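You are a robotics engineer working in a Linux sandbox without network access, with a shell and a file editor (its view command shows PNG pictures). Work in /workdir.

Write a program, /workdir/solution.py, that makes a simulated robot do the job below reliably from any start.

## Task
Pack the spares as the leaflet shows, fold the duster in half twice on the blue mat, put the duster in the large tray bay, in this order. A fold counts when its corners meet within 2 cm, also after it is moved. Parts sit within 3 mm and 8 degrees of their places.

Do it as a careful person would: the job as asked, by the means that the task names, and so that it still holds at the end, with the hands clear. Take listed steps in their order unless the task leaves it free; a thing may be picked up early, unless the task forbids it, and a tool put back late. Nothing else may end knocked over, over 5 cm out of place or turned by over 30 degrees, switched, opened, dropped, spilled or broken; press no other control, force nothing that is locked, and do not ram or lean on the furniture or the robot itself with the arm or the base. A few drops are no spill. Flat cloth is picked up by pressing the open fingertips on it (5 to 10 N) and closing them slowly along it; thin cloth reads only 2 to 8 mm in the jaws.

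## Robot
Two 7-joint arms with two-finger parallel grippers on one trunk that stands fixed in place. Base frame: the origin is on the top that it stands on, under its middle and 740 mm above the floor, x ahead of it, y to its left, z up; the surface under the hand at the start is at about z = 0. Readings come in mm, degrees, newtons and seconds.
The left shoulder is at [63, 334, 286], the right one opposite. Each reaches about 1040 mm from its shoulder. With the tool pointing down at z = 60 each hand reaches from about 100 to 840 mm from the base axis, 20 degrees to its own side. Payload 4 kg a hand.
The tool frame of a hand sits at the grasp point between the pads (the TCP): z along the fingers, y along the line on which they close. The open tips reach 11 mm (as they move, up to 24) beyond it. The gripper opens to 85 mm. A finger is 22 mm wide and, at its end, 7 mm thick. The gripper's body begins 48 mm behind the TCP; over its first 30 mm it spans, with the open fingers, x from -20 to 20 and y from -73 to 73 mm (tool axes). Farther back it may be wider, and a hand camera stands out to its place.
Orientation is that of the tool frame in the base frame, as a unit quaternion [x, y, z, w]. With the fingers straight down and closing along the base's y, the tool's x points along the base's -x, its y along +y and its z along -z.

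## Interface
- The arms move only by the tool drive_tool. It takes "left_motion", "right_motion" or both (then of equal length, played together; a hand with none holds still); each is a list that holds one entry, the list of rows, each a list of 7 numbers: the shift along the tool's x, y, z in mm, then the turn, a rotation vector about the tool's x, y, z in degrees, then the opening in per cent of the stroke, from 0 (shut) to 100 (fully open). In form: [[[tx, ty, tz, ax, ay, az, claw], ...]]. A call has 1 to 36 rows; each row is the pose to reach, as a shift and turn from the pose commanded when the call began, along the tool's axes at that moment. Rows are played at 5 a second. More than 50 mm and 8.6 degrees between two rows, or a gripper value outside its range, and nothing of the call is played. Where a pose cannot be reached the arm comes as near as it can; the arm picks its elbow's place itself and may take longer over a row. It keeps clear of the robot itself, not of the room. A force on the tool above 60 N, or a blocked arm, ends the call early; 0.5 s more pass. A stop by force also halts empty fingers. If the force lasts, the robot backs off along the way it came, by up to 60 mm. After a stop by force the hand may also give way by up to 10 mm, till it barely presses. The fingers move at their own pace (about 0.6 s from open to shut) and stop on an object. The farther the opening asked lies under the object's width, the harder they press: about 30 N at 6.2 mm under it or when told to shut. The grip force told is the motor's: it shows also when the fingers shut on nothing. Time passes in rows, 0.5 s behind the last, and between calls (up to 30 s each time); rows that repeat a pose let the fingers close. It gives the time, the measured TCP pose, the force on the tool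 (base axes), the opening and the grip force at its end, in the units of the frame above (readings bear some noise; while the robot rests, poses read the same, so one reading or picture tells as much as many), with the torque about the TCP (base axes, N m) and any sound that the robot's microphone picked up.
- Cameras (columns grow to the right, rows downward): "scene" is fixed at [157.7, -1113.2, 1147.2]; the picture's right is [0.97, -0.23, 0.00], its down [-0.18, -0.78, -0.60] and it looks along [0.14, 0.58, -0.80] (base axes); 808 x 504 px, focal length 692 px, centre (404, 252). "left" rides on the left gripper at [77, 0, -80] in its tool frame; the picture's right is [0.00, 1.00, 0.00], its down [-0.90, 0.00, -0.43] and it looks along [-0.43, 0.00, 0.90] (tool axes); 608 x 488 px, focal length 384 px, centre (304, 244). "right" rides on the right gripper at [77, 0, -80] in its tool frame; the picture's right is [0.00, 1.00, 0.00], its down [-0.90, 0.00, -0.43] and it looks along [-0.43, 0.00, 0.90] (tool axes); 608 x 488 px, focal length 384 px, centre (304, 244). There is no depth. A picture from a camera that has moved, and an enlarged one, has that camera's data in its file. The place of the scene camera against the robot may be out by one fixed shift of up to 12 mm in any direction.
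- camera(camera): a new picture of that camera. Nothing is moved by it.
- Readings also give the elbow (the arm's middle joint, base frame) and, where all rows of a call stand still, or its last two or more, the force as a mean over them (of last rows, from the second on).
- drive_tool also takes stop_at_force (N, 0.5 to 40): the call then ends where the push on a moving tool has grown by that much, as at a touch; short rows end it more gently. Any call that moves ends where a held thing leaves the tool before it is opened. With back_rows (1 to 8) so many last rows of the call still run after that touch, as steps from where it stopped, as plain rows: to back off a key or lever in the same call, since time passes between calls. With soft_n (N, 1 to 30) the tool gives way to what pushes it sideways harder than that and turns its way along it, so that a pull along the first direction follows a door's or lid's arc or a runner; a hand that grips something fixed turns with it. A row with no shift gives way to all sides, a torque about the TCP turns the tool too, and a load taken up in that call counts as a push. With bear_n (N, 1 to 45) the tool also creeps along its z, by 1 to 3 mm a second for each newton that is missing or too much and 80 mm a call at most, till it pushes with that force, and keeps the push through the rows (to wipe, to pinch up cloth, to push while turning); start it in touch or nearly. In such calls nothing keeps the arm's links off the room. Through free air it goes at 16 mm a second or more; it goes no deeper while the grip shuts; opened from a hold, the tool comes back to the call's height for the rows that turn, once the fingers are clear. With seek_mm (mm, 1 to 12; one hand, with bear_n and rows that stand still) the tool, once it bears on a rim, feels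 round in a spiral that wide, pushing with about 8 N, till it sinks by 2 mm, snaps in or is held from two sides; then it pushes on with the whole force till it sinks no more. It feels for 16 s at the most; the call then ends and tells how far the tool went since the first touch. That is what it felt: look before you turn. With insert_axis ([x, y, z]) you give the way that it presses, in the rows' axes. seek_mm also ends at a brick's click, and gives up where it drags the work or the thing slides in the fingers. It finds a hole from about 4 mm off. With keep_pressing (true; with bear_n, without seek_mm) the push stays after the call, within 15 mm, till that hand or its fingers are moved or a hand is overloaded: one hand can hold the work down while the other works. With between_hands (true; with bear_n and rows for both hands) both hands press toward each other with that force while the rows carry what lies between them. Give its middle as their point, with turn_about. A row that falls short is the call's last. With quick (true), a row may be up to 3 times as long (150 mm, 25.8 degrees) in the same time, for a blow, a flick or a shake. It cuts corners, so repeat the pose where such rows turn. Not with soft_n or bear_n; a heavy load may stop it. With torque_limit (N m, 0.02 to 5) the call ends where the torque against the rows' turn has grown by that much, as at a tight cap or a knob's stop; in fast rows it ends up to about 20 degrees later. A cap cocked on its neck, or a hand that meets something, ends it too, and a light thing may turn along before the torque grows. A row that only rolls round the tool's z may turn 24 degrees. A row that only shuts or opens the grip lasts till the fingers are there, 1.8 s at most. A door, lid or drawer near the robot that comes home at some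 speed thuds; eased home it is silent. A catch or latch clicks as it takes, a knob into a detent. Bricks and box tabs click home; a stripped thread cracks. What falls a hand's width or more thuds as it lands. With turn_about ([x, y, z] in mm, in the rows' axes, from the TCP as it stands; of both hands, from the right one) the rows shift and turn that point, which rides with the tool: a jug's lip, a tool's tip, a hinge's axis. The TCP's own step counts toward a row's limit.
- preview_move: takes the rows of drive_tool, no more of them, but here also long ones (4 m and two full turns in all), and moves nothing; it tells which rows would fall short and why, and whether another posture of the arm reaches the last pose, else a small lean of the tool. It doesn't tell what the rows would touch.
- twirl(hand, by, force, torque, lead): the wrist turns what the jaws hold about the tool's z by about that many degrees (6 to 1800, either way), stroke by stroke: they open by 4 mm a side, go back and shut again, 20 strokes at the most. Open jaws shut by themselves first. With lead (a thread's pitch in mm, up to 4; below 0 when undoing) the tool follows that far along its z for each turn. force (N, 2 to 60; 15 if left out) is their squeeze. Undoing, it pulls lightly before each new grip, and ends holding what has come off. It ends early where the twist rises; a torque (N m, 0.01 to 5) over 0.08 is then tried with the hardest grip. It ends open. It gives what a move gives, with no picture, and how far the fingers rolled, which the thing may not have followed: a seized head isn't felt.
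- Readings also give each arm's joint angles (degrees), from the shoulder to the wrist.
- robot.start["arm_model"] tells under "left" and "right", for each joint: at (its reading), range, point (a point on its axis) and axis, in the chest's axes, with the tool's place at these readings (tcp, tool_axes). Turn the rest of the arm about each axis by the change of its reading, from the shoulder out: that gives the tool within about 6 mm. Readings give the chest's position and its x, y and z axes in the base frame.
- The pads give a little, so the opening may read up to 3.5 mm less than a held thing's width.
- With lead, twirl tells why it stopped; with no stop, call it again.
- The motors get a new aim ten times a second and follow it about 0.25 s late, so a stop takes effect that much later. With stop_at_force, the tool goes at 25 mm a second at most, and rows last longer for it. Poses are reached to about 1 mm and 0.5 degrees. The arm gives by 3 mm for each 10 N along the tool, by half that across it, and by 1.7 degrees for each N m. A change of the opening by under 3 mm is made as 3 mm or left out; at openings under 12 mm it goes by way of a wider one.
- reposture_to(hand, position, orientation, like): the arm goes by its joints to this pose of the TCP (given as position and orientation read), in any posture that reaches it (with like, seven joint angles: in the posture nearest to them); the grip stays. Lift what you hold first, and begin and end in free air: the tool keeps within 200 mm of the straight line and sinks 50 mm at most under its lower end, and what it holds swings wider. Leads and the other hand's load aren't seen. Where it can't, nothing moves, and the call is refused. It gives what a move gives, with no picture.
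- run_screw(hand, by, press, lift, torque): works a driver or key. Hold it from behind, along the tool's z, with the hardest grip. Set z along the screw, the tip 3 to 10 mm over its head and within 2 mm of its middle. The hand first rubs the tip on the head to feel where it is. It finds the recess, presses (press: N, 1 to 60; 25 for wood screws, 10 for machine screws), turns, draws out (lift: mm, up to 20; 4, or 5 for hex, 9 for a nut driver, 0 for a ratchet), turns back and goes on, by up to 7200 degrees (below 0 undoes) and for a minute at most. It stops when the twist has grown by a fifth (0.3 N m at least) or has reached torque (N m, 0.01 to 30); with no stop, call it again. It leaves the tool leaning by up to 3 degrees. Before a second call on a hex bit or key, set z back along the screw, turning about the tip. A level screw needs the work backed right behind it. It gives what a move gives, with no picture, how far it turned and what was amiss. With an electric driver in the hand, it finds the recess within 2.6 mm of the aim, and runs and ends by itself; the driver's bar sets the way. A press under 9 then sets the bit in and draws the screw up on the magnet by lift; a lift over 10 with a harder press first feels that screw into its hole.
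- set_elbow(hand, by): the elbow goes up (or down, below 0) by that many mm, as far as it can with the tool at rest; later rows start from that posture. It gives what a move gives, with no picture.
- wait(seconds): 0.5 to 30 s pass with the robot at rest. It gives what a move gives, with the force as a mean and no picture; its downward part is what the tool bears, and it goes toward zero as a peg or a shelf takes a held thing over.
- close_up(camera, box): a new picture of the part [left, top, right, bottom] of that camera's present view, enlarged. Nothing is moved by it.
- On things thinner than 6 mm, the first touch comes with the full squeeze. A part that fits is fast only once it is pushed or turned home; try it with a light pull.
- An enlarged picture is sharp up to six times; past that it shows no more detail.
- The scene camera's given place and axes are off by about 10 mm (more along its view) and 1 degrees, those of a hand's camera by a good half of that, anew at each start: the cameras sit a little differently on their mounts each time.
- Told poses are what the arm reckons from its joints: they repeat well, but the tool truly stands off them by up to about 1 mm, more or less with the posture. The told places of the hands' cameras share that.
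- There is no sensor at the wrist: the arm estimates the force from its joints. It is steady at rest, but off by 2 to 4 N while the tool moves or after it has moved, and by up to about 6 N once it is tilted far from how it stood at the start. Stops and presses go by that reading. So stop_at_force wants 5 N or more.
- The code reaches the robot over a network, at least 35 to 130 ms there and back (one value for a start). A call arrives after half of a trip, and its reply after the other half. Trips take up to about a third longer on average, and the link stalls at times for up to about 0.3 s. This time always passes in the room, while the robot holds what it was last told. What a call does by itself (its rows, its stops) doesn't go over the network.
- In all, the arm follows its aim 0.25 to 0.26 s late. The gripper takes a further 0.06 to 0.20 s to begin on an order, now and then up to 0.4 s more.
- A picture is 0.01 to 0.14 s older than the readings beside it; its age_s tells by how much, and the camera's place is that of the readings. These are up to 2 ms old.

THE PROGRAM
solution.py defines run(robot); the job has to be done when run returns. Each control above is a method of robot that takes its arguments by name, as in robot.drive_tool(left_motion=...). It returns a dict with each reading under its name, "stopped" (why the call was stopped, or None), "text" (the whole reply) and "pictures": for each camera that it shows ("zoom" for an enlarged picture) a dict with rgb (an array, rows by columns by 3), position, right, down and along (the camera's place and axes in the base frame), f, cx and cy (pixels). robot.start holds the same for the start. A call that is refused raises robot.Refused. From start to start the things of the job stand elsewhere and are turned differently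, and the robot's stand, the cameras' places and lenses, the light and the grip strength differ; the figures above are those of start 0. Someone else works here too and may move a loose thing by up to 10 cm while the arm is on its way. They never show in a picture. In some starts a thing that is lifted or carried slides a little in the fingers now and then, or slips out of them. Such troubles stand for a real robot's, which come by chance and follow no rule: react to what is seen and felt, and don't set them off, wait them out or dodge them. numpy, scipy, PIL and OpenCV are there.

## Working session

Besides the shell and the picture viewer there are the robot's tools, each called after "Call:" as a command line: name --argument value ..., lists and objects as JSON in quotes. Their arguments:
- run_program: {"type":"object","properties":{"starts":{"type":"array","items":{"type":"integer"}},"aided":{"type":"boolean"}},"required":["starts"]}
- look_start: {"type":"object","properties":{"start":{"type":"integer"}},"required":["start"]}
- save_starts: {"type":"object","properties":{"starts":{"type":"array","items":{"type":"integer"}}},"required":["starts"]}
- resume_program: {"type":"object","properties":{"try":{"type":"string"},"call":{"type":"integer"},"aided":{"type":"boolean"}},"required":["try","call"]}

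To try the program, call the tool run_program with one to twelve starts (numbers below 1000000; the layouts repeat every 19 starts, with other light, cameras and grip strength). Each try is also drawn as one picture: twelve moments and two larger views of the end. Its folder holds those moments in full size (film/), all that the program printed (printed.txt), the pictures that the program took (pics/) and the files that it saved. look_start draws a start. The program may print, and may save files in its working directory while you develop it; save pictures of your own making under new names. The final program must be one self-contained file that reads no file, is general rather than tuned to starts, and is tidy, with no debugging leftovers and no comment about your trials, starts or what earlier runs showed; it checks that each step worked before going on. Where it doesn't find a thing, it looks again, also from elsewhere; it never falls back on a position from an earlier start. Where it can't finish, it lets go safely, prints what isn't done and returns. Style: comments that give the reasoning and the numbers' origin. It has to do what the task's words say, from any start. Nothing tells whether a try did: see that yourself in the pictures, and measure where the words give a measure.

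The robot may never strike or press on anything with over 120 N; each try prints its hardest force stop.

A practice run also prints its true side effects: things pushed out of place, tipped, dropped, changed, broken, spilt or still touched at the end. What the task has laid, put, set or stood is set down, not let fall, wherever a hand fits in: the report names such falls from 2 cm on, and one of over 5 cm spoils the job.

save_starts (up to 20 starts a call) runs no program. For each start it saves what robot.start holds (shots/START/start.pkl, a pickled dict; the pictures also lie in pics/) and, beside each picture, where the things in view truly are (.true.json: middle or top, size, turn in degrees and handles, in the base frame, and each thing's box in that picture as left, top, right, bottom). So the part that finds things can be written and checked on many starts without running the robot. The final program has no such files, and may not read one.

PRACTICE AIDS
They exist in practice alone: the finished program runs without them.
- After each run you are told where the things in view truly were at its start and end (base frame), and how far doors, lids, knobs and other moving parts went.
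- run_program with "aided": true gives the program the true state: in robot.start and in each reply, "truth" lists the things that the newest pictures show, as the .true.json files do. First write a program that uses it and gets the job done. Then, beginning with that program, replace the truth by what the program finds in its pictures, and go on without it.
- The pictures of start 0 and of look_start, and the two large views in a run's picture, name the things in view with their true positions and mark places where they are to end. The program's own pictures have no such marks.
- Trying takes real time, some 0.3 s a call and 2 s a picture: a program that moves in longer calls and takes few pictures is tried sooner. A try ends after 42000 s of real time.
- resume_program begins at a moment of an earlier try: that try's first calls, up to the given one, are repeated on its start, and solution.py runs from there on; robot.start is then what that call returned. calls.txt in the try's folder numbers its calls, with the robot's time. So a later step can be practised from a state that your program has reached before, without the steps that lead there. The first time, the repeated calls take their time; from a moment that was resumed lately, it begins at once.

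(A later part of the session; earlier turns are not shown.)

```bash
cd /workdir; cat dev/src/c_move.py dev/src/d_bench.py
```

```text
# --------------------------------------------------------------------------- motion

def tip_length(gap):
    """How far the fingertips stand beyond the TCP: the linkage draws them back as the jaws open."""
    return float(np.interp(gap, (0, 20, 45, 60, STROKE), (24, 24, 21.5, 18, 11)))


class Pose:
    """A TCP pose. At yaw 0 the jaws close along the base's y, and the camera is always on the side
    yaw + 180. `lean` is a level vector: where the fingers point, and by how many degrees off plumb.
    The wrists can turn from yaw -30 to 300, so yaws are never wrapped."""

    def __init__(self, place, yaw, lean=np.zeros(3), gap=None):
        self.place, self.yaw, self.lean, self.gap = np.array(place, float), yaw, np.array(lean, float), gap

    @property
    def turn(self):
        tip = Rotation.from_rotvec(np.cross(self.lean, UP), degrees=True)
        return tip * Rotation.from_euler("z", self.yaw, degrees=True) * Rotation.from_quat([0, 1, 0, 0])

    def but(self, **changes):
        return Pose(**{**vars(self), **changes})

    def shifted(self, d):
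        return self.but(place=self.place + d)

    def toward(self, other, t):
        mix = [a + t * (b - a) for a, b in zip((self.place, self.yaw, self.lean), (other.place, other.yaw, other.lean))]
        return Pose(*mix, other.gap)

    def eased(self, hand, way=None):
        """Near its own foot the arm can't hold the tool plumb, as the elbow folds only so far. Lean the
        fingers toward `way` (by default toward the foot) until the wrist is far enough out."""
        way = unit(at_height(SHOULDER[hand] - self.place, 0)) if way is None else way
        for extra in np.arange(0, 45, 0.5):
            pose = self.but(lean=self.lean + extra * way)
            if np.linalg.norm(pose.place - pose.turn.apply(WRIST * UP) - SHOULDER[hand]) >= FOLDED_ARM:
                break
        return pose

    @staticmethod
    def of_tips(tips, yaw, lean, gap):
        """The pose that has the middle between the fingertips at `tips`."""
        pose = Pose(tips, yaw, lean, gap)
        return pose.shifted(-pose.turn.apply(tip_length(gap) * UP))

    @staticmethod
    def looking(target, distance, yaw, slant=0.0, gap=0.0):
        """The pose whose camera looks at `target`, `slant` degrees off straight down."""
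        pose = Pose(target, yaw, (CAMERA_TILT - slant) * heading(yaw + 180), gap)
        axis = np.array([-np.sin(np.radians(CAMERA_TILT)), 0, np.cos(np.radians(CAMERA_TILT))])
        return pose.shifted(-pose.turn.apply(distance * axis + CAMERA_AT))


class Arms:
    """Absolute moves on top of drive_tool, whose rows count from the pose last commanded."""

    def __init__(self, robot):
        self.robot, self.now = robot, robot.start
        self.aim, self.unsure = {}, set()
        for hand in HANDS:
            self.aim[hand] = self.measured(hand, 0.0).but(gap=min(self.width(hand), STROKE))

    def measured(self, hand, near=None):
        turn = Rotation.from_quat(self.now[hand + "_orientation"])
        axis = turn.apply(UP)
        lean = unit(at_height(axis, 0)) * np.degrees(np.arccos(np.clip(-axis[2], -1, 1)))
        yaw = bearing((Rotation.from_rotvec(np.cross(UP, lean), degrees=True) * turn).apply([-1, 0, 0]))
        near = self.aim[hand].yaw if near is None else near
        gap = self.aim[hand].gap if hand in self.aim else None
        return Pose(self.now[hand + "_position"], near + wrap(yaw - near), lean, gap)

    def width(self, hand):
        return self.now[hand + "_gripper_width"]

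    def force(self, hand):
        return np.array(self.now[hand + "_contact_force"], float)

    def motions(self, rows):
        """{hand: [Pose, ...]} as the robot takes it: along the tool's axes, from the pose last commanded."""
        motions = {}
        for hand, poses in rows.items():
            back = self.aim[hand].turn.inv()
            motions[hand + "_motion"] = [[
                [*back.apply(p.place - self.aim[hand].place).tolist(),
                 *(back * p.turn).as_rotvec(degrees=True).tolist(),
                 float(np.clip((p.gap or 0) / STROKE * 100, 0, 100))] for p in poses]]
        return motions

    def can(self, rows):
        """Whether the arms could pass through {hand: [Pose, ...]}, by the robot's own reckoning."""
        return "fall short" not in self.robot.preview_move(**self.motions(rows))["text"]

    def play(self, rows, **options):
        """Drive through {hand: [Pose, ...]}. True if every row was played and reached."""
        for first in range(0, len(next(iter(rows.values()))), 36):
            chunk = {hand: poses[first:first + 36] for hand, poses in rows.items()}
            self.now = self.robot.drive_tool(**self.motions(chunk), **options)
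            done = not self.now["stopped"]
            for hand, poses in chunk.items():
                self.aim[hand] = poses[-1]
                there = self.measured(hand)
                off = np.linalg.norm(there.place - poses[-1].place)
                twist = np.degrees((there.turn.inv() * poses[-1].turn).magnitude())
                loaded = np.linalg.norm(self.force(hand)) > 5
                # After a stop or a press the robot's aim is only roughly known, and a loaded arm gives:
                # take the reading for it, and once more when the hand is next in free air.
                if self.now["stopped"] or "bear_n" in options or off > 8 or twist > 3:
                    self.aim[hand] = there
                    self.unsure.add(hand)
                    done = done and ("bear_n" in options or (off < 15 and twist < 5))
                elif not loaded and (hand in self.unsure or off > 2.5 or twist > 1):
                    self.aim[hand] = there
                    self.unsure.discard(hand)
            if not done:
                return False
        return True

    def go(self, step=45.0, ease=None, **ways):
        """Straight lines through the waypoints given as left= and right=, `step` mm a row. Other
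        keywords go to drive_tool. A waypoint without a gap keeps the jaws as they are."""
        options = {k: ways.pop(k) for k in list(ways) if k not in HANDS}
        ways = {hand: way if isinstance(way, list) else [way] for hand, way in ways.items()}
        rows = {hand: [self.aim[hand]] for hand in ways}
        for goals in zip(*ways.values()):
            legs = {}
            for hand, goal in zip(ways, goals):
                start = rows[hand][-1]
                legs[hand] = start, goal.but(gap=start.gap if goal.gap is None else goal.gap).eased(hand, ease)
            # A row may turn by 8.6 degrees; 6.5 leaves room for the easing on the way.
            count = int(np.ceil(max(max(np.linalg.norm(a.place - b.place) / step,
                                        (abs(a.yaw - b.yaw) + np.linalg.norm(a.lean - b.lean)) / 6.5, 0.1)
                                    for a, b in legs.values())))
            while True:
                new = {hand: [a] + [a.toward(b, k / count).eased(hand, ease) for k in range(1, count + 1)]
                       for hand, (a, b) in legs.items()}
                jerk = max((p.turn.inv() * q.turn).magnitude() for r in new.values() for p, q in zip(r, r[1:]))
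                if np.degrees(jerk) < 8.3 or count > 100:
                    break
                count += 1 + count // 4
            for hand in ways:
                rows[hand] += new[hand][1:]
        return self.play({hand: r[1:] for hand, r in rows.items()}, **options)

    def reposture(self, hand, pose, joints):
        """Go there by the joints, into the posture nearest to these angles, if the robot finds a way."""
        try:
            self.now = self.robot.reposture_to(hand=hand, position=pose.place.tolist(),
                                               orientation=pose.turn.as_quat().tolist(), like=joints)
        except self.robot.Refused:
            return
        self.aim[hand] = self.measured(hand, pose.yaw)

    def settle(self, hand, pose):
        """Go there and take out what the joints' friction leaves over, about a millimetre."""
        self.go(30.0, **{hand: pose})
        for _ in range(2):
            there = self.measured(hand)
            if np.linalg.norm((there.place - pose.place)[:2]) < 0.4:
                break
            self.aim[hand] = there
            self.go(**{hand: pose})

    def jaws(self, steps=1, **gaps):
        self.play({hand: [self.aim[hand].but(gap=self.aim[hand].gap + (gap - self.aim[hand].gap) * k / steps)
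                          for k in range(1, steps + 1)] for hand, gap in gaps.items()})

    def lift(self, z, *hands, step=30.0):
        """Straight up to that height, for those of the hands that are lower."""
        ways = {h: self.aim[h].but(place=at_height(self.aim[h].place, z)) for h in hands if self.aim[h].place[2] < z}
        return self.go(step, **ways) if ways else True

    def touch(self, hand, depth, force=5.0):
        """Sink by `depth` at most, until something is felt. True if it was."""
        self.go(3.0, stop_at_force=force, **{hand: self.aim[hand].shifted(-depth * UP)})
        return "force" in (self.now["stopped"] or "")


# --------------------------------------------------------------------------- the bench

PARKED = {"left": Pose((220, 110, 330), 135), "right": Pose((420, -470, 330), 135)}
ELBOW_UP = {"left": [54, -5, 0, 107, 0, 78, -2], "right": [-21, 10, 0, 91, 0, 79, -21]}   # joints there, with the rolls at 0
HOVER = 165.0   # TCP height from which what lies under the tool shows clear of the fingers and their load


class Bench:
    """The robot with what it has learnt about its cameras and the table."""

    def __init__(self, robot):
        self.robot, self.arms = robot, Arms(robot)
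        self.mount = {hand: np.zeros(6) for hand in HANDS}
        self.white = {hand: np.ones(3) for hand in HANDS}
        self.tray = self.mat = None

    def look(self, hand, pose=None):
        if pose is not None:
            self.arms.go(**{hand: pose})
        picture = self.robot.camera(camera=hand)["pictures"][hand]
        return View(picture, self.mount[hand], self.white[hand])

    def park(self, hand):
        """Up and back toward the arm's own side, in one line: a stretched arm can't go straight up.
        Work near its foot can wind the upper arm round, which would cost it reach; that is undone here."""
        arms, pose = self.arms, PARKED[hand]
        if np.linalg.norm(arms.aim[hand].place - pose.place) > 5:
            arms.go(**{hand: pose})
        if abs(np.subtract(arms.now[hand + "_joint angles"], ELBOW_UP[hand])).max() > 35:
            arms.reposture(hand, pose, ELBOW_UP[hand])

    def find_tray(self):
        """Look over the right arm's part of the table until the tray shows."""
        for x, y in ((400, -430), (480, -300), (420, -600), (300, -560), (560, -460)):
            tray = self.look("right", Pose((x, y, 330), 135)).tray()
            if tray is not None:
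                self.tray = tray
                return
        raise Trouble("the tray was not found")

    def rings(self, view, reach, spares=RINGED):
        """Sightings of those empty holders that lie clear of the picture's edge and the fingers."""
        found = []
        for spare in spares:
            x, y = view.project(self.tray(*spare.seat, RING_TOP / 2))
            if 35 < x < 573 and 35 < y < (255 if abs(x - 304) < 150 else 300):
                centre, quality = view.holder(spare, self.tray, reach)
                if quality > 0.4:
                    found.append((view, spare, view.project(centre)))
        return found

    def learn_tray(self):
        """Find the tray. Its grey floor tells the right camera's colour cast, its rings the true mount."""
        self.find_tray()
        # Near and far, turned and shifted: only so do a mount's shift and its twist come apart.
        views = [self.look("right", Pose(self.tray(u, v, z), self.tray.yaw + yaw)) for u, v, z, yaw in
                 ((-30, 30, 300, 180), (-20, 90, 170, 180), (-30, 70, 160, 265), (40, 110, 290, 265), (-30, 110, 170, 90))]
        floor = np.concatenate([view.plan(view.rgb, Frame(self.tray(u, -10), 0), TRAY_FLOOR, 16, 2).reshape(-1, 3)
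                                for view in views for u in (-55, 55)])
        grey = np.median(floor[floor.min(axis=1) > 75], axis=0)   # not the fingers, nor outside the picture
        self.white["right"] = grey / grey[1]
        for view in views:
            view.set_white(self.white["right"])
        for reach in (20, 5):
            seen = [s for view in views for s in self.rings(view, reach)]
            if len(seen) < 10:
                return False
            self.mount["right"], self.tray, miss = fit_mount(
                views, lambda tray: [view.project(tray(*spare.seat, (TRAY_FLOOR + RING_TOP) / 2)) - px for view, spare, px in seen],
                self.tray, self.mount["right"])
        log("calibrated right", self.mount["right"], len(seen), miss, self.tray.centre, self.tray.yaw)
        return miss < 0.6

    def learn_mat(self):
        """Find the mat, with its u toward the tray. Its blue and its edges calibrate the left camera."""
        for x, y in ((130, -110), (300, -100), (200, 50), (250, -220)):
            view = self.look("left", Pose.looking((x, y, 0), 480, 135))
            if (mat := view.mat()) is not None:
                break
        else:
            return False
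        toward = bearing(self.tray.centre - mat.centre)
        self.mat = mat = Frame(mat.centre, toward + wrap(mat.yaw - toward, 90))
        blue = np.median(view.rgb[view.colour("mat") > 0.9], axis=0)
        self.white["left"] = blue / blue[1] / np.exp((-0.31, 0, 0.26))   # the mat's own colour under white light
        views = [self.look("left", Pose.looking(mat(u, v), distance, mat.yaw + yaw, slant)) for u, v, distance, yaw, slant in
                 ((-40, 40, 480, 180, 0), (-110, 150, 240, 180, 25), (-70, 90, 330, 100, 20), (90, 110, 250, 180, 5), (20, 90, 400, 260, 10))]
        for reach in (25, 6):
            seen = [(view, k, view.mat_edge(Frame(self.mat.centre, self.mat.yaw + k), reach)) for view in views for k in (0, 90, 180, 270)]
            if sum(len(px) for _, _, px in seen) < 60:
                return False
            self.mount["left"], self.mat, miss = fit_mount(
                views, lambda mat: [(Frame(mat.centre, mat.yaw + k).local(view.hit(px, MAT_TOP))[:, 0] - MAT_HALF)
                                    * view.f / view.place[2] for view, k, px in seen], self.mat, self.mount["left"])
        log("calibrated left", self.mount["left"], sum(len(px) for _, _, px in seen), miss, self.mat.centre, self.mat.yaw, show=True)
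        return miss < 0.6

    def get_bearings(self):
        self.arms.jaws(left=0, right=0)   # shut fingers hide least of the picture
        self.park("left")
        if not any(self.learn_tray() for _ in range(3)):
            raise Trouble("the right camera could not be calibrated on the tray's rings")
        self.park("right")
        if not any(self.learn_mat() for _ in range(3)):
            raise Trouble("the blue mat was not found")
        self.park("left")
```

```bash
cd /workdir && cat dev/src/a_head.py dev/src/f_outline.py; diff dev/src_ctx11/g_fold.py dev/src/g_fold.py | head -c 14000
```

```text
"""Pack the spares, fold the duster twice on the mat and lay it in the large tray bay.

Lengths are in mm and angles in degrees. Sizes of the things are their catalogue sizes;
where the things stand is always read from the pictures of the two hand cameras.
"""
import cv2
import numpy as np
from scipy import ndimage
from scipy.optimize import least_squares
from scipy.spatial.transform import Rotation

HANDS = ("left", "right")
UP = np.array([0.0, 0.0, 1.0])
STROKE = 85.0                              # full opening of the jaws
CAMERA_AT = np.array([77.0, 0.0, -80.0])   # hand camera in the tool frame
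CAMERA_TILT = 25.5                         # its axis against the tool's: asin(0.43)
WRIST = 310.0                              # TCP to the centre of the wrist
SHOULDER = {"left": np.array([63.0, 334, 286]), "right": np.array([63.0, -334, 286])}
FOLDED_ARM = 262.0                         # least shoulder-to-wrist span the elbow allows

# The tray in its own frame: u along the rows of holders, v from the bay to the holders.
TRAY_HALF = (113.0, 165.0)
TRAY_FLOOR, TRAY_RIM = 4.0, 24.0
BAY_CENTRE, BAY_HALF = (0.0, -64.0), (110.0, 95.0)
DIVIDER = 31.0                             # v of the wall between the bay and the holders
RING_TOP, RING_WALL = 20.0, 3.0
MAT_HALF, MAT_TOP = 190.0, 3.0
DUSTER = 270.0                             # side of the open duster


class Spare:
    """A part. `bands` are its stretches as (colour, width, (from height, to height)), the telling one
    first; `tips` is the height above its foot at which the fingertips hold it; `seat` is its holder
    in the tray frame and `holder` that holder's colour."""

    def __init__(self, name, size, height, bands, tips, seat, holder):
        self.name, self.size, self.height, self.bands = name, size, height, bands
        self.tips, self.seat, self.holder = tips, seat, holder
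        self.colour, _, self.band = bands[0]
        self.boxy = size[0] != size[1]
        self.two_headed = bands[0][0] == bands[-1][0]   # both ends look alike from afar
        self.radius = np.hypot(*size) / 2 if self.boxy else size[0] / 2
        self.play = 1.0 if self.boxy else 1.5     # between it and its holder, each side
        self.skin, self.normals, self.paint = self.sample()
        self.colours = np.array([colour for colour, _, _ in bands])[self.paint]

    def sample(self):
        """Some 300 evenly spread points of the surface, with their normals and their band's number."""
        x, y, z = grid = np.mgrid[-20:20, -20:20, -2:66] + 0.5
        solid = np.zeros(x.shape, int)
        for k, (_, width, (low, high)) in enumerate(self.bands):
            across = (abs(x) < width / 2) & (abs(y) < self.size[1] / 2) if self.boxy else np.hypot(x, y) < width / 2
            solid[across & (low < z) & (z < high)] = k + 1
        slope = -np.array(np.gradient(ndimage.gaussian_filter(np.float32(solid > 0), 1.0)))
        shell = np.flatnonzero((solid > 0) & ~ndimage.binary_erosion(solid > 0))
        chosen = np.random.default_rng(0).permutation(shell)[:300]
        normals = slope.reshape(3, -1).T[chosen]
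        normals /= np.linalg.norm(normals, axis=1, keepdims=True) + 1e-9
        return grid.reshape(3, -1).T[chosen] + normals / 2, normals, solid.ravel()[chosen] - 1


def nozzle(colour, u):
    return Spare(colour + " nozzle", (18, 18), 46, ((colour, 18, (13, 31)), ("brass", 18, (0, 13))), 19, (u, 65), colour)


# In the order of the leaflet's steps 2 to 7, each with the holder that the leaflet shows.
SPARES = (
    Spare("oil dropper", (30, 30), 74, (("amber", 30, (1, 47)), ("amber", 23, (47, 52)), ("plain", 16, (52, 64))),
          26, (-81, 129), "amber"),
    Spare("grease pot", (36, 36), 32, (("blue", 36, (24, 32)), ("plain", 34, (0, 24))), 20, (-27, 129), "blue"),
    Spare("test wire spool", (33, 33), 34, (("black", 33, (32, 34)), ("copper", 30, (2, 32)), ("black", 33, (0, 2))),
          20, (27, 129), "brown"),
    Spare("fuse pack", (36, 22), 32, (("plain", 36, (0, 32)),), 19, (81, 129), "bright"),
    Spare("spare sensor", (22, 22), 46, (("black", 22, (36, 46)), ("plain", 21, (0, 36))), 22, (81, 65), "black"),
    nozzle("green", 27), nozzle("yellow", -27), nozzle("red", -81),
)
RINGED = tuple(s for s in SPARES if s.holder in ("amber", "blue", "green", "yellow", "red"))   # these mark the tray


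class Trouble(Exception):
    """A step that could not be finished."""


def heading(angle):
    a = np.radians(angle)
    return np.array([np.cos(a), np.sin(a), 0.0])


def bearing(d):
    return np.degrees(np.arctan2(d[1], d[0]))


def wrap(angle, period=360.0):
    return (angle + period / 2) % period - period / 2


def unit(d):
    return d / max(np.linalg.norm(d), 1e-9)


def at_height(p, z):
    return np.array([p[0], p[1], z], float)


class Frame:
    """A place and a turn on the table; calling it maps (u, v, z) to the base frame."""

    def __init__(self, centre, yaw):
        self.centre, self.yaw = at_height(centre, 0), float(yaw)
        self.u, self.v = heading(yaw), heading(yaw + 90)

    def __call__(self, u, v, z=0.0):
        u, v, z = (np.asarray(x, float)[..., None] for x in (u, v, z))
        return self.centre + u * self.u + v * self.v + z * UP

    def local(self, p):
        d = np.asarray(p, float)[..., :2] - self.centre[:2]
        return np.stack([d @ self.u[:2], d @ self.v[:2]], -1)


# --------------------------------------------------------------------------- the duster's shape

class Corner:
    """A tip of the silhouette: where it is, the ways its two edges run, the angle between them, and
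    how like a square corner of one flat layer it is (0 to 1). A place on a hem may stand in for the
    corner that lies `short` mm farther on."""

    def __init__(self, place, edges, angle, clean, short=0.0):
        self.place, self.edges, self.angle, self.clean, self.short = place, edges, angle, clean, short


class Outline:
    """The duster's silhouette on the level z: `points` in the base frame, anticlockwise, a millimetre apart."""
    HALF = 400

    def __init__(self, view, z):
        self.view, self.frame = view, Frame(view.place, 0)
        cover = np.uint8(self.plan(view.colour("orange"), z) > 0.5)
        blobs = cv2.findContours(cv2.morphologyEx(cover, cv2.MORPH_OPEN, np.ones((3, 3), np.uint8)),
                                 cv2.RETR_EXTERNAL, cv2.CHAIN_APPROX_NONE)[0]
        blob = max(blobs, key=cv2.contourArea, default=None)
        self.area = 0.0 if blob is None else cv2.contourArea(blob)
        if self.area < 3500:   # the oil dropper has its colour too, but even a tight wad is larger
            self.area = 0.0
            return
        self.mask = cv2.drawContours(np.zeros_like(cover), [blob], 0, 1, -1) > 0
        ring = blob[:, 0, ::-1] - float(self.HALF)
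        ring = ring if cv2.contourArea(np.float32(ring), oriented=True) > 0 else ring[::-1]
        ring = ndimage.gaussian_filter1d(ring, 1.2, axis=0, mode="wrap")
        run = np.r_[0, np.cumsum(np.linalg.norm(np.diff(ring, axis=0), axis=1))]
        self.points = self.frame(*(np.interp(np.arange(run[-1]), run, x) for x in ring.T), z)
        self.middle = self.frame(*(np.argwhere(self.mask).mean(axis=0) - self.HALF), z)
        x, y = view.project(self.points).T
        # Shut fingers reach up to row 310 in the middle of the picture, their knuckles to row 420.
        self.whole = bool(np.all((abs(x - 304) < 298) & (y > 5) & (y < np.clip(250 + abs(x - 304), 304, 410))))
        # Where the cloth slopes, its nap shines pale; the edge of a layer casts a shadow.
        depth, light = (cv2.GaussianBlur(self.plan(image, z), (0, 0), 1.5) for image in (view.rg - view.bg, view.light))
        self.flat = self.mask & (depth > np.percentile(depth[self.mask], 85) - 0.22) & (np.hypot(*np.gradient(light)) < 0.02)

    def plan(self, image, z):
        return self.view.plan(image, self.frame, z, self.HALF, 1.0)

    def likeness(self, place, inward, angle, radius):
        """How well the cloth round `place` agrees with a flat wedge of that angle: overlap over union."""
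        u, v = np.mgrid[-radius:radius + 1, -radius:radius + 1]
        near = np.hypot(u, v) < radius
        wedge = near & (abs(wrap(bearing((u, v)) - inward)) < angle / 2)
        a, b = np.round(self.frame.local(place)).astype(int) + self.HALF
        mask, flat = (np.pad(m, radius)[a:a + len(u), b:b + len(u)] for m in (self.mask, self.flat))
        return (flat & wedge).sum() / (mask & near | wedge).sum()

    def corners(self):
        ahead, back = (np.roll(self.points, k, axis=0) - self.points for k in (-26, 26))
        angles = (bearing(back.T) - bearing(ahead.T)) % 360
        found = []
        for i in np.flatnonzero((angles == ndimage.minimum_filter1d(angles, 41, mode="wrap")) & (angles < 135)):
            ring = np.roll(self.points, -i, axis=0)
            found.append(Corner(ring[0], [unit(ring[40 * k] - ring[6 * k]) for k in (1, -1)], angles[i],
                                self.likeness(ring[0], bearing(ahead[i]) + angles[i] / 2, 90, 50)))
        return found

    def pairs(self):
        """Places that two hands might take: any two tips, or a clean corner and a place far along its hem.
        The corner at that hem's end is often doubled over, and only falls open if it is left free."""
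        corners = self.corners()
        pairs = [(a, b) for a in corners for b in corners if a is not b]
        for corner in (c for c in corners if c.clean > 0.6):
            ring = np.roll(self.points, -np.linalg.norm(self.points - corner.place, axis=1).argmin(), axis=0)
            for k in (1, -1):
                end, held = ring[240 * k % len(ring)], ring[220 * k % len(ring)]
                if np.linalg.norm(end - corner.place) > 232 and self.straight(corner.place, end):
                    back = unit(ring[190 * k] - end)
                    stand_in = Corner(end, [back], 180, self.likeness(held, bearing(back) - 90 * k, 180, 32), DUSTER - 240)
                    pairs += [(corner, stand_in), (stand_in, corner)]
        return pairs

    def farthest(self, way):
        return self.points[np.argmax(self.points @ way)]

    def straight(self, a, b):
        """Whether the silhouette runs straight from a to b."""
        along = a + np.linspace(0.1, 0.9, 17)[:, None] * (b - a)
        return np.linalg.norm(along[:, None] - self.points, axis=2).min(axis=1).max() < 12

    def edge(self, near, inward):
        """The place by `near` where a finger that comes along `inward` meets the silhouette."""
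        way = Frame(near, bearing(inward))
        x, y = way.local(self.points).T
        met = x[(abs(y) < 11) & (abs(x) < 45)]
        return way(np.median(met) if len(met) else 0.0, 0, near[2])

    def quad(self, yaw):
        """Corners of the four straight lines that fit it best, anticlockwise from the one nearest to yaw + 45."""
        centre, _, turn = cv2.minAreaRect(np.float32(self.points[:, :2]))
        lines = []
        for k in range(4):
            side = Frame(centre, yaw + wrap(turn - yaw, 90) + 90 * k)
            x, y = side.local(self.points).T
            on = self.points[(x > 0.5 * x.max()) & (abs(y) < 0.75 * abs(y).max()), :2]
            dx, dy, x0, y0 = cv2.fitLine(np.float32(on), cv2.DIST_L1, 0, 0.01, 0.001).ravel()
            lines.append((dy, -dx, dx * y0 - dy * x0))
        meets = np.cross(lines, np.roll(lines, -1, axis=0))
        return np.c_[meets[:, :2] / meets[:, 2:], np.full(4, self.points[0, 2])]

    def misfit(self, quad):
        """How far each corner of the quad is from the silhouette, and the silhouette at worst from its sides."""
        sides = np.float32(quad[:, :2])
        return (np.linalg.norm(quad[:, None] - self.points, axis=2).min(axis=1),
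                max(abs(cv2.pointPolygonTest(sides, (float(x), float(y)), True)) for x, y, _ in self.points[::3]))


def layers_at(view, frame):
    """Of a stack that fills the quarter u, v < 0 of `frame`: the corner of its top layer, and the corner
    that shows farthest from it, each as (u, v). The edge of a layer shows on the next one as a thin dark line."""
    half, step = 70, 0.5
    blobs, _ = ndimage.label(view.plan(view.colour("orange"), frame, frame.centre[2] + 7, half, step) > 0.5)
    cover = np.uint8(blobs == np.bincount(blobs.ravel(), blobs.ravel() > 0).argmax())   # not the amber spares beside it
    inner = np.float32(cv2.erode(cover, np.ones((7, 7), np.uint8)))
    light = view.plan(view.light + view.rg / 2, frame, frame.centre[2] + 7, half, step) * inner
    wide, fine = (cv2.GaussianBlur(light, (0, 0), s) / (cv2.GaussianBlur(inner, (0, 0), s) + 1e-6) for s in (5, 1))
    # Averaged along either hem, the line has no gaps where the layers touch, and the grain is down to 0.005.
    lines = np.max([ndimage.gaussian_filter((wide - fine) * inner, blur) for blur in ((9, 0), (0, 9))], axis=0)
    marks, _ = ndimage.label(lines > 0.019, np.ones((3, 3)))
    spans = np.array([0] + [np.hypot(a.stop - a.start, b.stop - b.start) * step for a, b in ndimage.find_objects(marks)])
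    free = (cover > 0) & (spans[marks] < 18)
    # Rays from well inside end where the top layer does.
    ways, reach = np.array([heading(a)[:2] for a in np.arange(0, 91)]), np.arange(0, 100, step)
    cells = (-48 + ways[:, None] * reach[:, None] + half) / step
    ends = ndimage.median_filter(reach[ndimage.map_coordinates(free, cells.T, order=0).argmin(axis=0)], 5)
    rim = -48 + ways * ends[:, None]
    cloth = np.argwhere(cover) * step - half
    top, tips = rim[rim.sum(axis=1).argmax()], cloth[(cloth @ [[1, 1, 0.4], [0.4, 1, 1]]).argmax(axis=0)]
    return top, tips[np.linalg.norm(tips - top, axis=1).argmax()]


def lengths(quad):
    """Of a quad's sides: far, left, near, right."""
    return np.linalg.norm(quad - np.roll(quad, -1, axis=0), axis=1)
23a24
>         self.eared = 0                  # how often it has lain open but for a corner that would not roll out
185,186c186,190
<         first, last = (NEAR_HEM - 10, FAR_HEM - 15) if onward > 0 else (FAR_HEM, NEAR_HEM + 15)
<         for path, step in (([(first, 290), (first, 262)], 25.0), ([(last - 70 * onward, 70), (last, 12)], 15.0)):
---
>         first, last = (NEAR_HEM - 20, FAR_HEM - 15) if onward > 0 else (FAR_HEM, NEAR_HEM + 15)
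>         # Some 245 mm hang below the fingers. The hem must slide as it lands, or it may tuck under; for that
>         # the hands have to be about 50 mm ahead by the time that 15 mm are down.
>         landing = [(first + 55 * onward, 232), (first + 100 * onward, 195), (last - 70 * onward, 70), (last, 12)]
>         for path, step in (([(first, 290), (first, 258)], 25.0), (landing, 15.0)):
209a214,215
>         if self.eared % 3 == 2:   # that corner must be tucked under: turn the duster over, so that it comes on top
>             onward = 1 if beyond else -1
254c260,261
<         if self.strain("right", grip) == np.inf or not arms.can({"right": [grip.shifted(85 * UP), grip]}):
---
>         if np.hypot(*(grip.place - end)[:2]) < ABREAST - 20 or self.strain("right", grip) == np.inf or not arms.can(
>                 {"right": [grip.shifted(85 * UP), grip]}):
273a281,284
>     def allowance(self):
>         """A dog-ear makes a corner 13 mm short or more. The smallest is put up with if nothing gets it out."""
>         return 12 if self.eared < 4 else 19
> 
281,282c292,294
<             any(self.smooth(hand, [quad[k] - 92 * outward], outward, 1) for hand in HANDS)
<         if len(curled) and (quad := self.lies_flat(outline := self.survey(quad.mean(axis=0)), 16)) is None:
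---
>             any(self.smooth(hand, [quad[k] - 92 * outward], outward, 1, 3.0 if self.eared else 5.0) for hand in HANDS)
>         if len(curled) and (quad := self.lies_flat(outline := self.survey(quad.mean(axis=0)), self.allowance() + 1)) is None:
>             self.eared += 1
286a299,310
>     def part_tails(self, outline):
>         """Doubled over, it trails two corners, one on the other, just where a finger has to press. Draw the
>         upper one back; or, if that turns out to be the longer one, farther out. Gives the new outline."""
>         tail = outline.farthest(-self.drawn)
>         inward = unit(at_height(outline.middle - tail, 0))
>         self.draw(tail + 68 * inward, 45 * inward, 2)
>         outline = self.survey()
>         if ((shorter := outline.farthest(-self.drawn)) - tail) @ inward > 12:
>             self.draw(shorter + 35 * inward, -75 * inward, 2)
>             outline = self.survey()
>         return outline
> 
289c313
<         best, stale = 0.0, 0
---
>         best, stale, self.eared, self.sure, self.used, self.drawn = 0.0, 0, 0, [], [], None
292c316
<             if (quad := self.lies_flat(outline, 12)) is not None:
---
>             if (quad := self.lies_flat(outline, self.allowance())) is not None:
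296,303c320,321
<                 tail = outline.points[np.argmin(outline.points @ self.drawn)]
<                 if 0.38 < open_part < 0.6:
<                     # Doubled over, it has a second corner on top of that one, just where a finger has to press.
<                     inward = unit(at_height(outline.middle - tail, 0))
<                     self.draw(tail + 68 * inward, 45 * inward, 2)
<                     outline = self.survey()
<                     tail = outline.points[np.argmin(outline.points @ self.drawn)]
<                 self.sure, self.drawn = self.sure + [tail], None
---
>                 outline = self.part_tails(outline) if 0.33 < open_part < 0.6 else outline
>                 self.sure, self.drawn = self.sure + [outline.farthest(-self.drawn)], None
333,334c351,352
<     def smooth(self, hand, pins, way, layers):
<         """Hold the cloth down at each pin with one finger and spread the other along `way`, just above it. That
---
>     def smooth(self, hand, pins, way, layers, above=5.0):
>         """Hold the cloth down at each pin with one finger and spread the other along `way`, just `above` it. That
339c357
<             lean = np.arcsin(P["float"] / (gap + 7))
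---
>             lean = np.arcsin(above / (gap + 7))
398c416
<             self.track(us, [(190, 136), (153, 101), (115, 61), (75, 26), (35, 12)], 12.0)
---
>             self.track(us, [(200, 126), (162, 104), (120, 68), (75, 28), (35, 12)], 12.0)
402,406c420,424
<     def shove(self, hand, hem, inward, yaw, layers, depth):
<         """Take all layers at a hem and raise them a little; False, with the hand clear, if one stayed
<         behind. A pinch would gather only the top layer. Here one finger stands on the cloth, `depth` from
<         the hem, and the other on the mat, and that one shoves the hems up to the first. The hand rolls as
<         it shuts, so that both stay down on their two levels."""
---
>     def shove(self, hand, hem, inward, yaw, layers, depth, drift=0.0):
>         """Take all layers at an edge. A pinch would gather only the top one. Here one finger stands on the cloth,
>         `depth` from the edge, and the other on the mat, and that one shoves the edge up to the first. The hand
>         rolls as it shuts, so that both stay down on their two levels. Meanwhile the first finger takes the top
>         layer inward by `drift`. Gives the depth of the hold; 0, with the hand clear, if a layer was missed."""
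407a426
>         level, force, beyond = SHOVES[layers]
409,412c428,431
<         def poses(depth, wide):
<             return [Pose.of_tips(at_height(hem, MAT_TOP + step / 2) + (depth - max(gap, 8) / 2) * inward, 135 + wrap(yaw - 135),
<                                  np.degrees(step / (max(gap, P["level"][layers]) + 7)) * inward, gap) for gap in closing(wide)]
<         rows = poses(depth, depth + 8)
---
>         def poses(depth, wide, drift):
>             return [Pose.of_tips(at_height(hem, MAT_TOP + step / 2) + (depth + drift * (1 - gap / wide) - max(gap, 8) / 2) * inward,
>                                  135 + wrap(yaw - 135), np.degrees(step / (max(gap, level) + 7)) * inward, gap) for gap in closing(wide)]
>         rows = poses(depth, depth + beyond, drift)
418,420c437,439
<         arms.go(15.0, **{hand: rows[0].shifted(12 * UP)})
<         arms.touch(hand, 21)
<         sunk = (arms.aim[hand].place - rows[0].place)[2] * UP
---
>         arms.go(15.0, **{hand: rows[0].shifted(14 * UP)})
>         arms.touch(hand, 23)
>         sunk, depth = (arms.aim[hand].place - rows[0].place)[2] * UP, depth + drift
422,425c441,443
<             arms.play({hand: [pose.shifted(sunk) for pose in rows]}, bear_n=12)
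<             shut, w = arms.aim[hand].but(gap=0.0), arms.width(hand)
<             arms.go(3.0, **{hand: [shut.shifted(4 * UP)] * 3})
<             log("  shoved", depth, sunk[2], w, arms.width(hand))
---
>             arms.play({hand: [pose.shifted(sunk) for pose in rows]}, bear_n=force)
>             arms.go(3.0, **{hand: [arms.aim[hand].but(gap=0.0).shifted(4 * UP)] * 3})
>             log("  shoved", depth, sunk[2], arms.width(hand), snap=1)
428c446
<             if arms.width(hand) < P["jam"][layers] or not more:
---
>             if arms.width(hand) < 2 * step + 2.2 or not more:
431c449
<             rows = poses(depth, more + 14)
---
>             rows = poses(depth, more + 14, 0.0)
433,437c451
<         arms.go(8.0, **{hand: [shut.shifted(3 * inward + 15 * UP), shut.shifted(20 * inward + 45 * UP)]})
<         view, bare = self.bench.look(hand), Frame(hem + 12 * inward, bearing(inward))
<         behind = view.plan(view.colour("orange"), bare, CLOTH_TOP, 4, 1.0).mean()
<         log("  raised", arms.width(hand), behind, snap=view)
<         if P["trust"] or behind < 0.3 and 1.0 < arms.width(hand):
---
>         if arms.width(hand) > 1.35 * step:
439,448c453,454
<         arms.go(8.0, **{hand: [shut.shifted(3 * inward + 15 * UP), shut.shifted(2 * UP)]})
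<         self.unshove(hand, inward, depth)
<         self.pat(hand, shut.yaw, [hem + d * inward for d in (depth - 10, depth / 2, 7)], layers)
<         return False
< 
<     def unshove(self, hand, inward, depth):
<         """Open by the outer finger alone, so that the hems spring back the way they were shoved."""
<         held = self.arms.aim[hand]
<         self.arms.play({hand: [held.shifted(-(gap - 4) / 2 * inward).but(gap=gap) for gap in np.linspace(14, depth, 4)]})
<         self.arms.lift(110, hand, step=15.0)
---
>         self.let_go(hand)
>         return 0
450,451c456,458
<     def fold_twice(self, outline, quad, attempt):
<         """Turn the right end over onto the left one like a page. False if it wasn't got hold of."""
---
>     def fold_twice(self, outline, quad, shift):
>         """Turn the right end over onto the left one like a page. The top layer lies `shift` to the right of the
>         bottom one. False if it wasn't got hold of."""
453,455c460,461
<         share, depth = P["grips2"][attempt % 4]
<         start, end = (share * far + (1 - share) * near for far, near in ((quad[0], quad[3]), (quad[1], quad[2])))
<         along = unit(end - start)
---
>         start, end = (0.66 * far + 0.34 * near for far, near in ((quad[0], quad[3]), (quad[1], quad[2])))
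>         along, across = unit(end - start), unit(quad[1] - quad[2])
457c463,465
<         if not (depth := self.shove("left", start, along, bearing(along) + 90, 2, depth)):
---
>         # The outer layer's way round the fold is 11 mm longer. That is shared out between both ends if the top
>         # layer lies 5 mm to the left; and shutting jaws draw it 6 mm to the right.
>         if not (depth := self.shove("left", start, along, bearing(along) + 90, 2, P["depth"], np.clip(shift + P["drift"], 0, 16))):
459,460c467,468
<         yaw, hinge = arms.aim["left"].yaw, at_height((start + end) / 2, 0)
<         radius = (end - start) @ along / 2 - depth + 4
---
>         held, hinge = arms.aim["left"].but(gap=0.0), at_height((start + end) / 2, 0)
>         radius = (end - start) @ along / 2 - depth + 8
462,464c470,472
<         arms.go(12.0, left=[Pose.of_tips(hinge - (radius + P["long"] * t) * np.cos(np.pi * t) * along
<                                          + (8 + P["z"] * t + P["arc"] * np.sin(np.pi * t)) * UP, yaw, -P["lean"] * t * along, 0.0)
<                             for t in np.linspace(0, P["upto"], 9)[2:]])
---
>         arms.go(12.0, left=[held.shifted(3 * along + 11 * UP)] + [
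>             Pose.of_tips(hinge - radius * np.cos(np.pi * t) * along + (8 + 10 * t + 70 * np.sin(np.pi * t)) * UP,
>                          held.yaw, -40 * t * along, 0.0) for t in np.linspace(0, 1, 9)[1:]])
466,468c474,476
<         arms.jaws(2, left=P["open"])
<         out = arms.aim["left"].but(lean=-P["lean2"] * along)
<         arms.go(6.0, left=[out.shifted(P["out"] * along + P["up"] * UP), out.shifted((P["out"] + 5) * along + 60 * UP)])
---
>         arms.jaws(2, left=24.0)
>         out = arms.aim["left"].but(lean=-20 * along)
>         arms.go(6.0, left=[out.shifted(50 * along + 2 * UP), out.shifted(55 * along + 60 * UP)])
470,496c478,479
<         across = unit(quad[1] - quad[2])
<         self.smooth("left", [quad[1] - P["pin"] * along - v * across for v in P["lanes"]], along, 4)
<         self.pat("left", yaw, [quad[1] - u * along - v * across for u in (20, 4) for v in (67, 47, 27, 7)], 4)
<         return True
< 
<     def put_away(self, outline, quad, attempt):
<         """Take it by the tip where all four corners meet, so that they can't part. It then hangs flat, and is
<         laid along the bay's diagonal. False if it wasn't got hold of."""
<         arms, tray = self.arms, self.bench.tray
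<         inward = unit(unit(quad[0] - quad[1]) + unit(quad[2] - quad[1]))
<         tip = quad[1] + ((outline.points - quad[1]) @ inward).min() * inward
<         if not (depth := self.shove("right", tip, inward, bearing(inward) - 90, 4, (60, 64, 57)[attempt % 3])):
<             return False
<         held = arms.aim["right"].but(lean=0 * UP)
<         arms.go(15.0, right=[held.shifted(d * inward + z * UP) for d, z in ((30, 90), (60, 175))])
<         way, yaw, hang = unit(tray.u - tray.v), tray.yaw + 45, DUSTER / np.sqrt(2) - depth
<         end = tray(*TIP_AT) - (depth - 4) * way
< 
<         def over(back, z, lean=0):
<             return Pose.of_tips(at_height(end - back * way, z), yaw, lean * way, 0.0)
<         arms.go(20.0, right=over(hang + 10, 215))
<         arms.go(12.0, right=[over(hang, hang + 16), over(hang - 30, hang - 20), over(50, 65), over(-4, 28, 12), over(0, 12, 6)])
<         log("  held", arms.width("right"), snap=1)
<         self.unshove("right", -way, depth - 12)
<         outline = self.view_tip(end + 10 * way, "open")
<         self.lower_tip(end + (((outline.points - end) @ way).max() - 9) * way, way, yaw)
<         self.view_tip(end, "pressed")
---
>         self.smooth("left", [quad[1] - 88 * along - v * across for v in (55, 16, 105)], along, 4)
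>         self.pat("left", held.yaw, [quad[1] - u * along - v * across for u in (20, 4) for v in (67, 47, 27, 7)], 4)
499,515c482,503
<     def view_tip(self, place, text):
<         outline = Outline(self.bench.look("right", Pose.looking(place, 230, self.bench.tray.yaw + 180, 15)), TRAY_FLOOR + 6)
<         log("  tip", text, snap=outline.view)
<         return outline
< 
<     def lower_tip(self, tip, way, yaw):
<         """The grip leaves the tip arched. Pressed straight down, its lowest corner would tuck under; so one
<         finger draws the stack back over the slippery floor while the other comes down on the arch."""
<         arms, gap = self.arms, 58.0
< 
<         def pose(t, z):
<             lean = np.arcsin(26 * (1 - t) / (gap + 7))
<             heel = at_height(tip - (36 * t + (gap + 10) * np.cos(lean)) * way, TRAY_FLOOR + 4 * LAYER + z)
<             return Pose.of_tips(heel + (gap / 2 + 7) * (np.cos(lean) * way + np.sin(lean) * UP), yaw, np.degre
```

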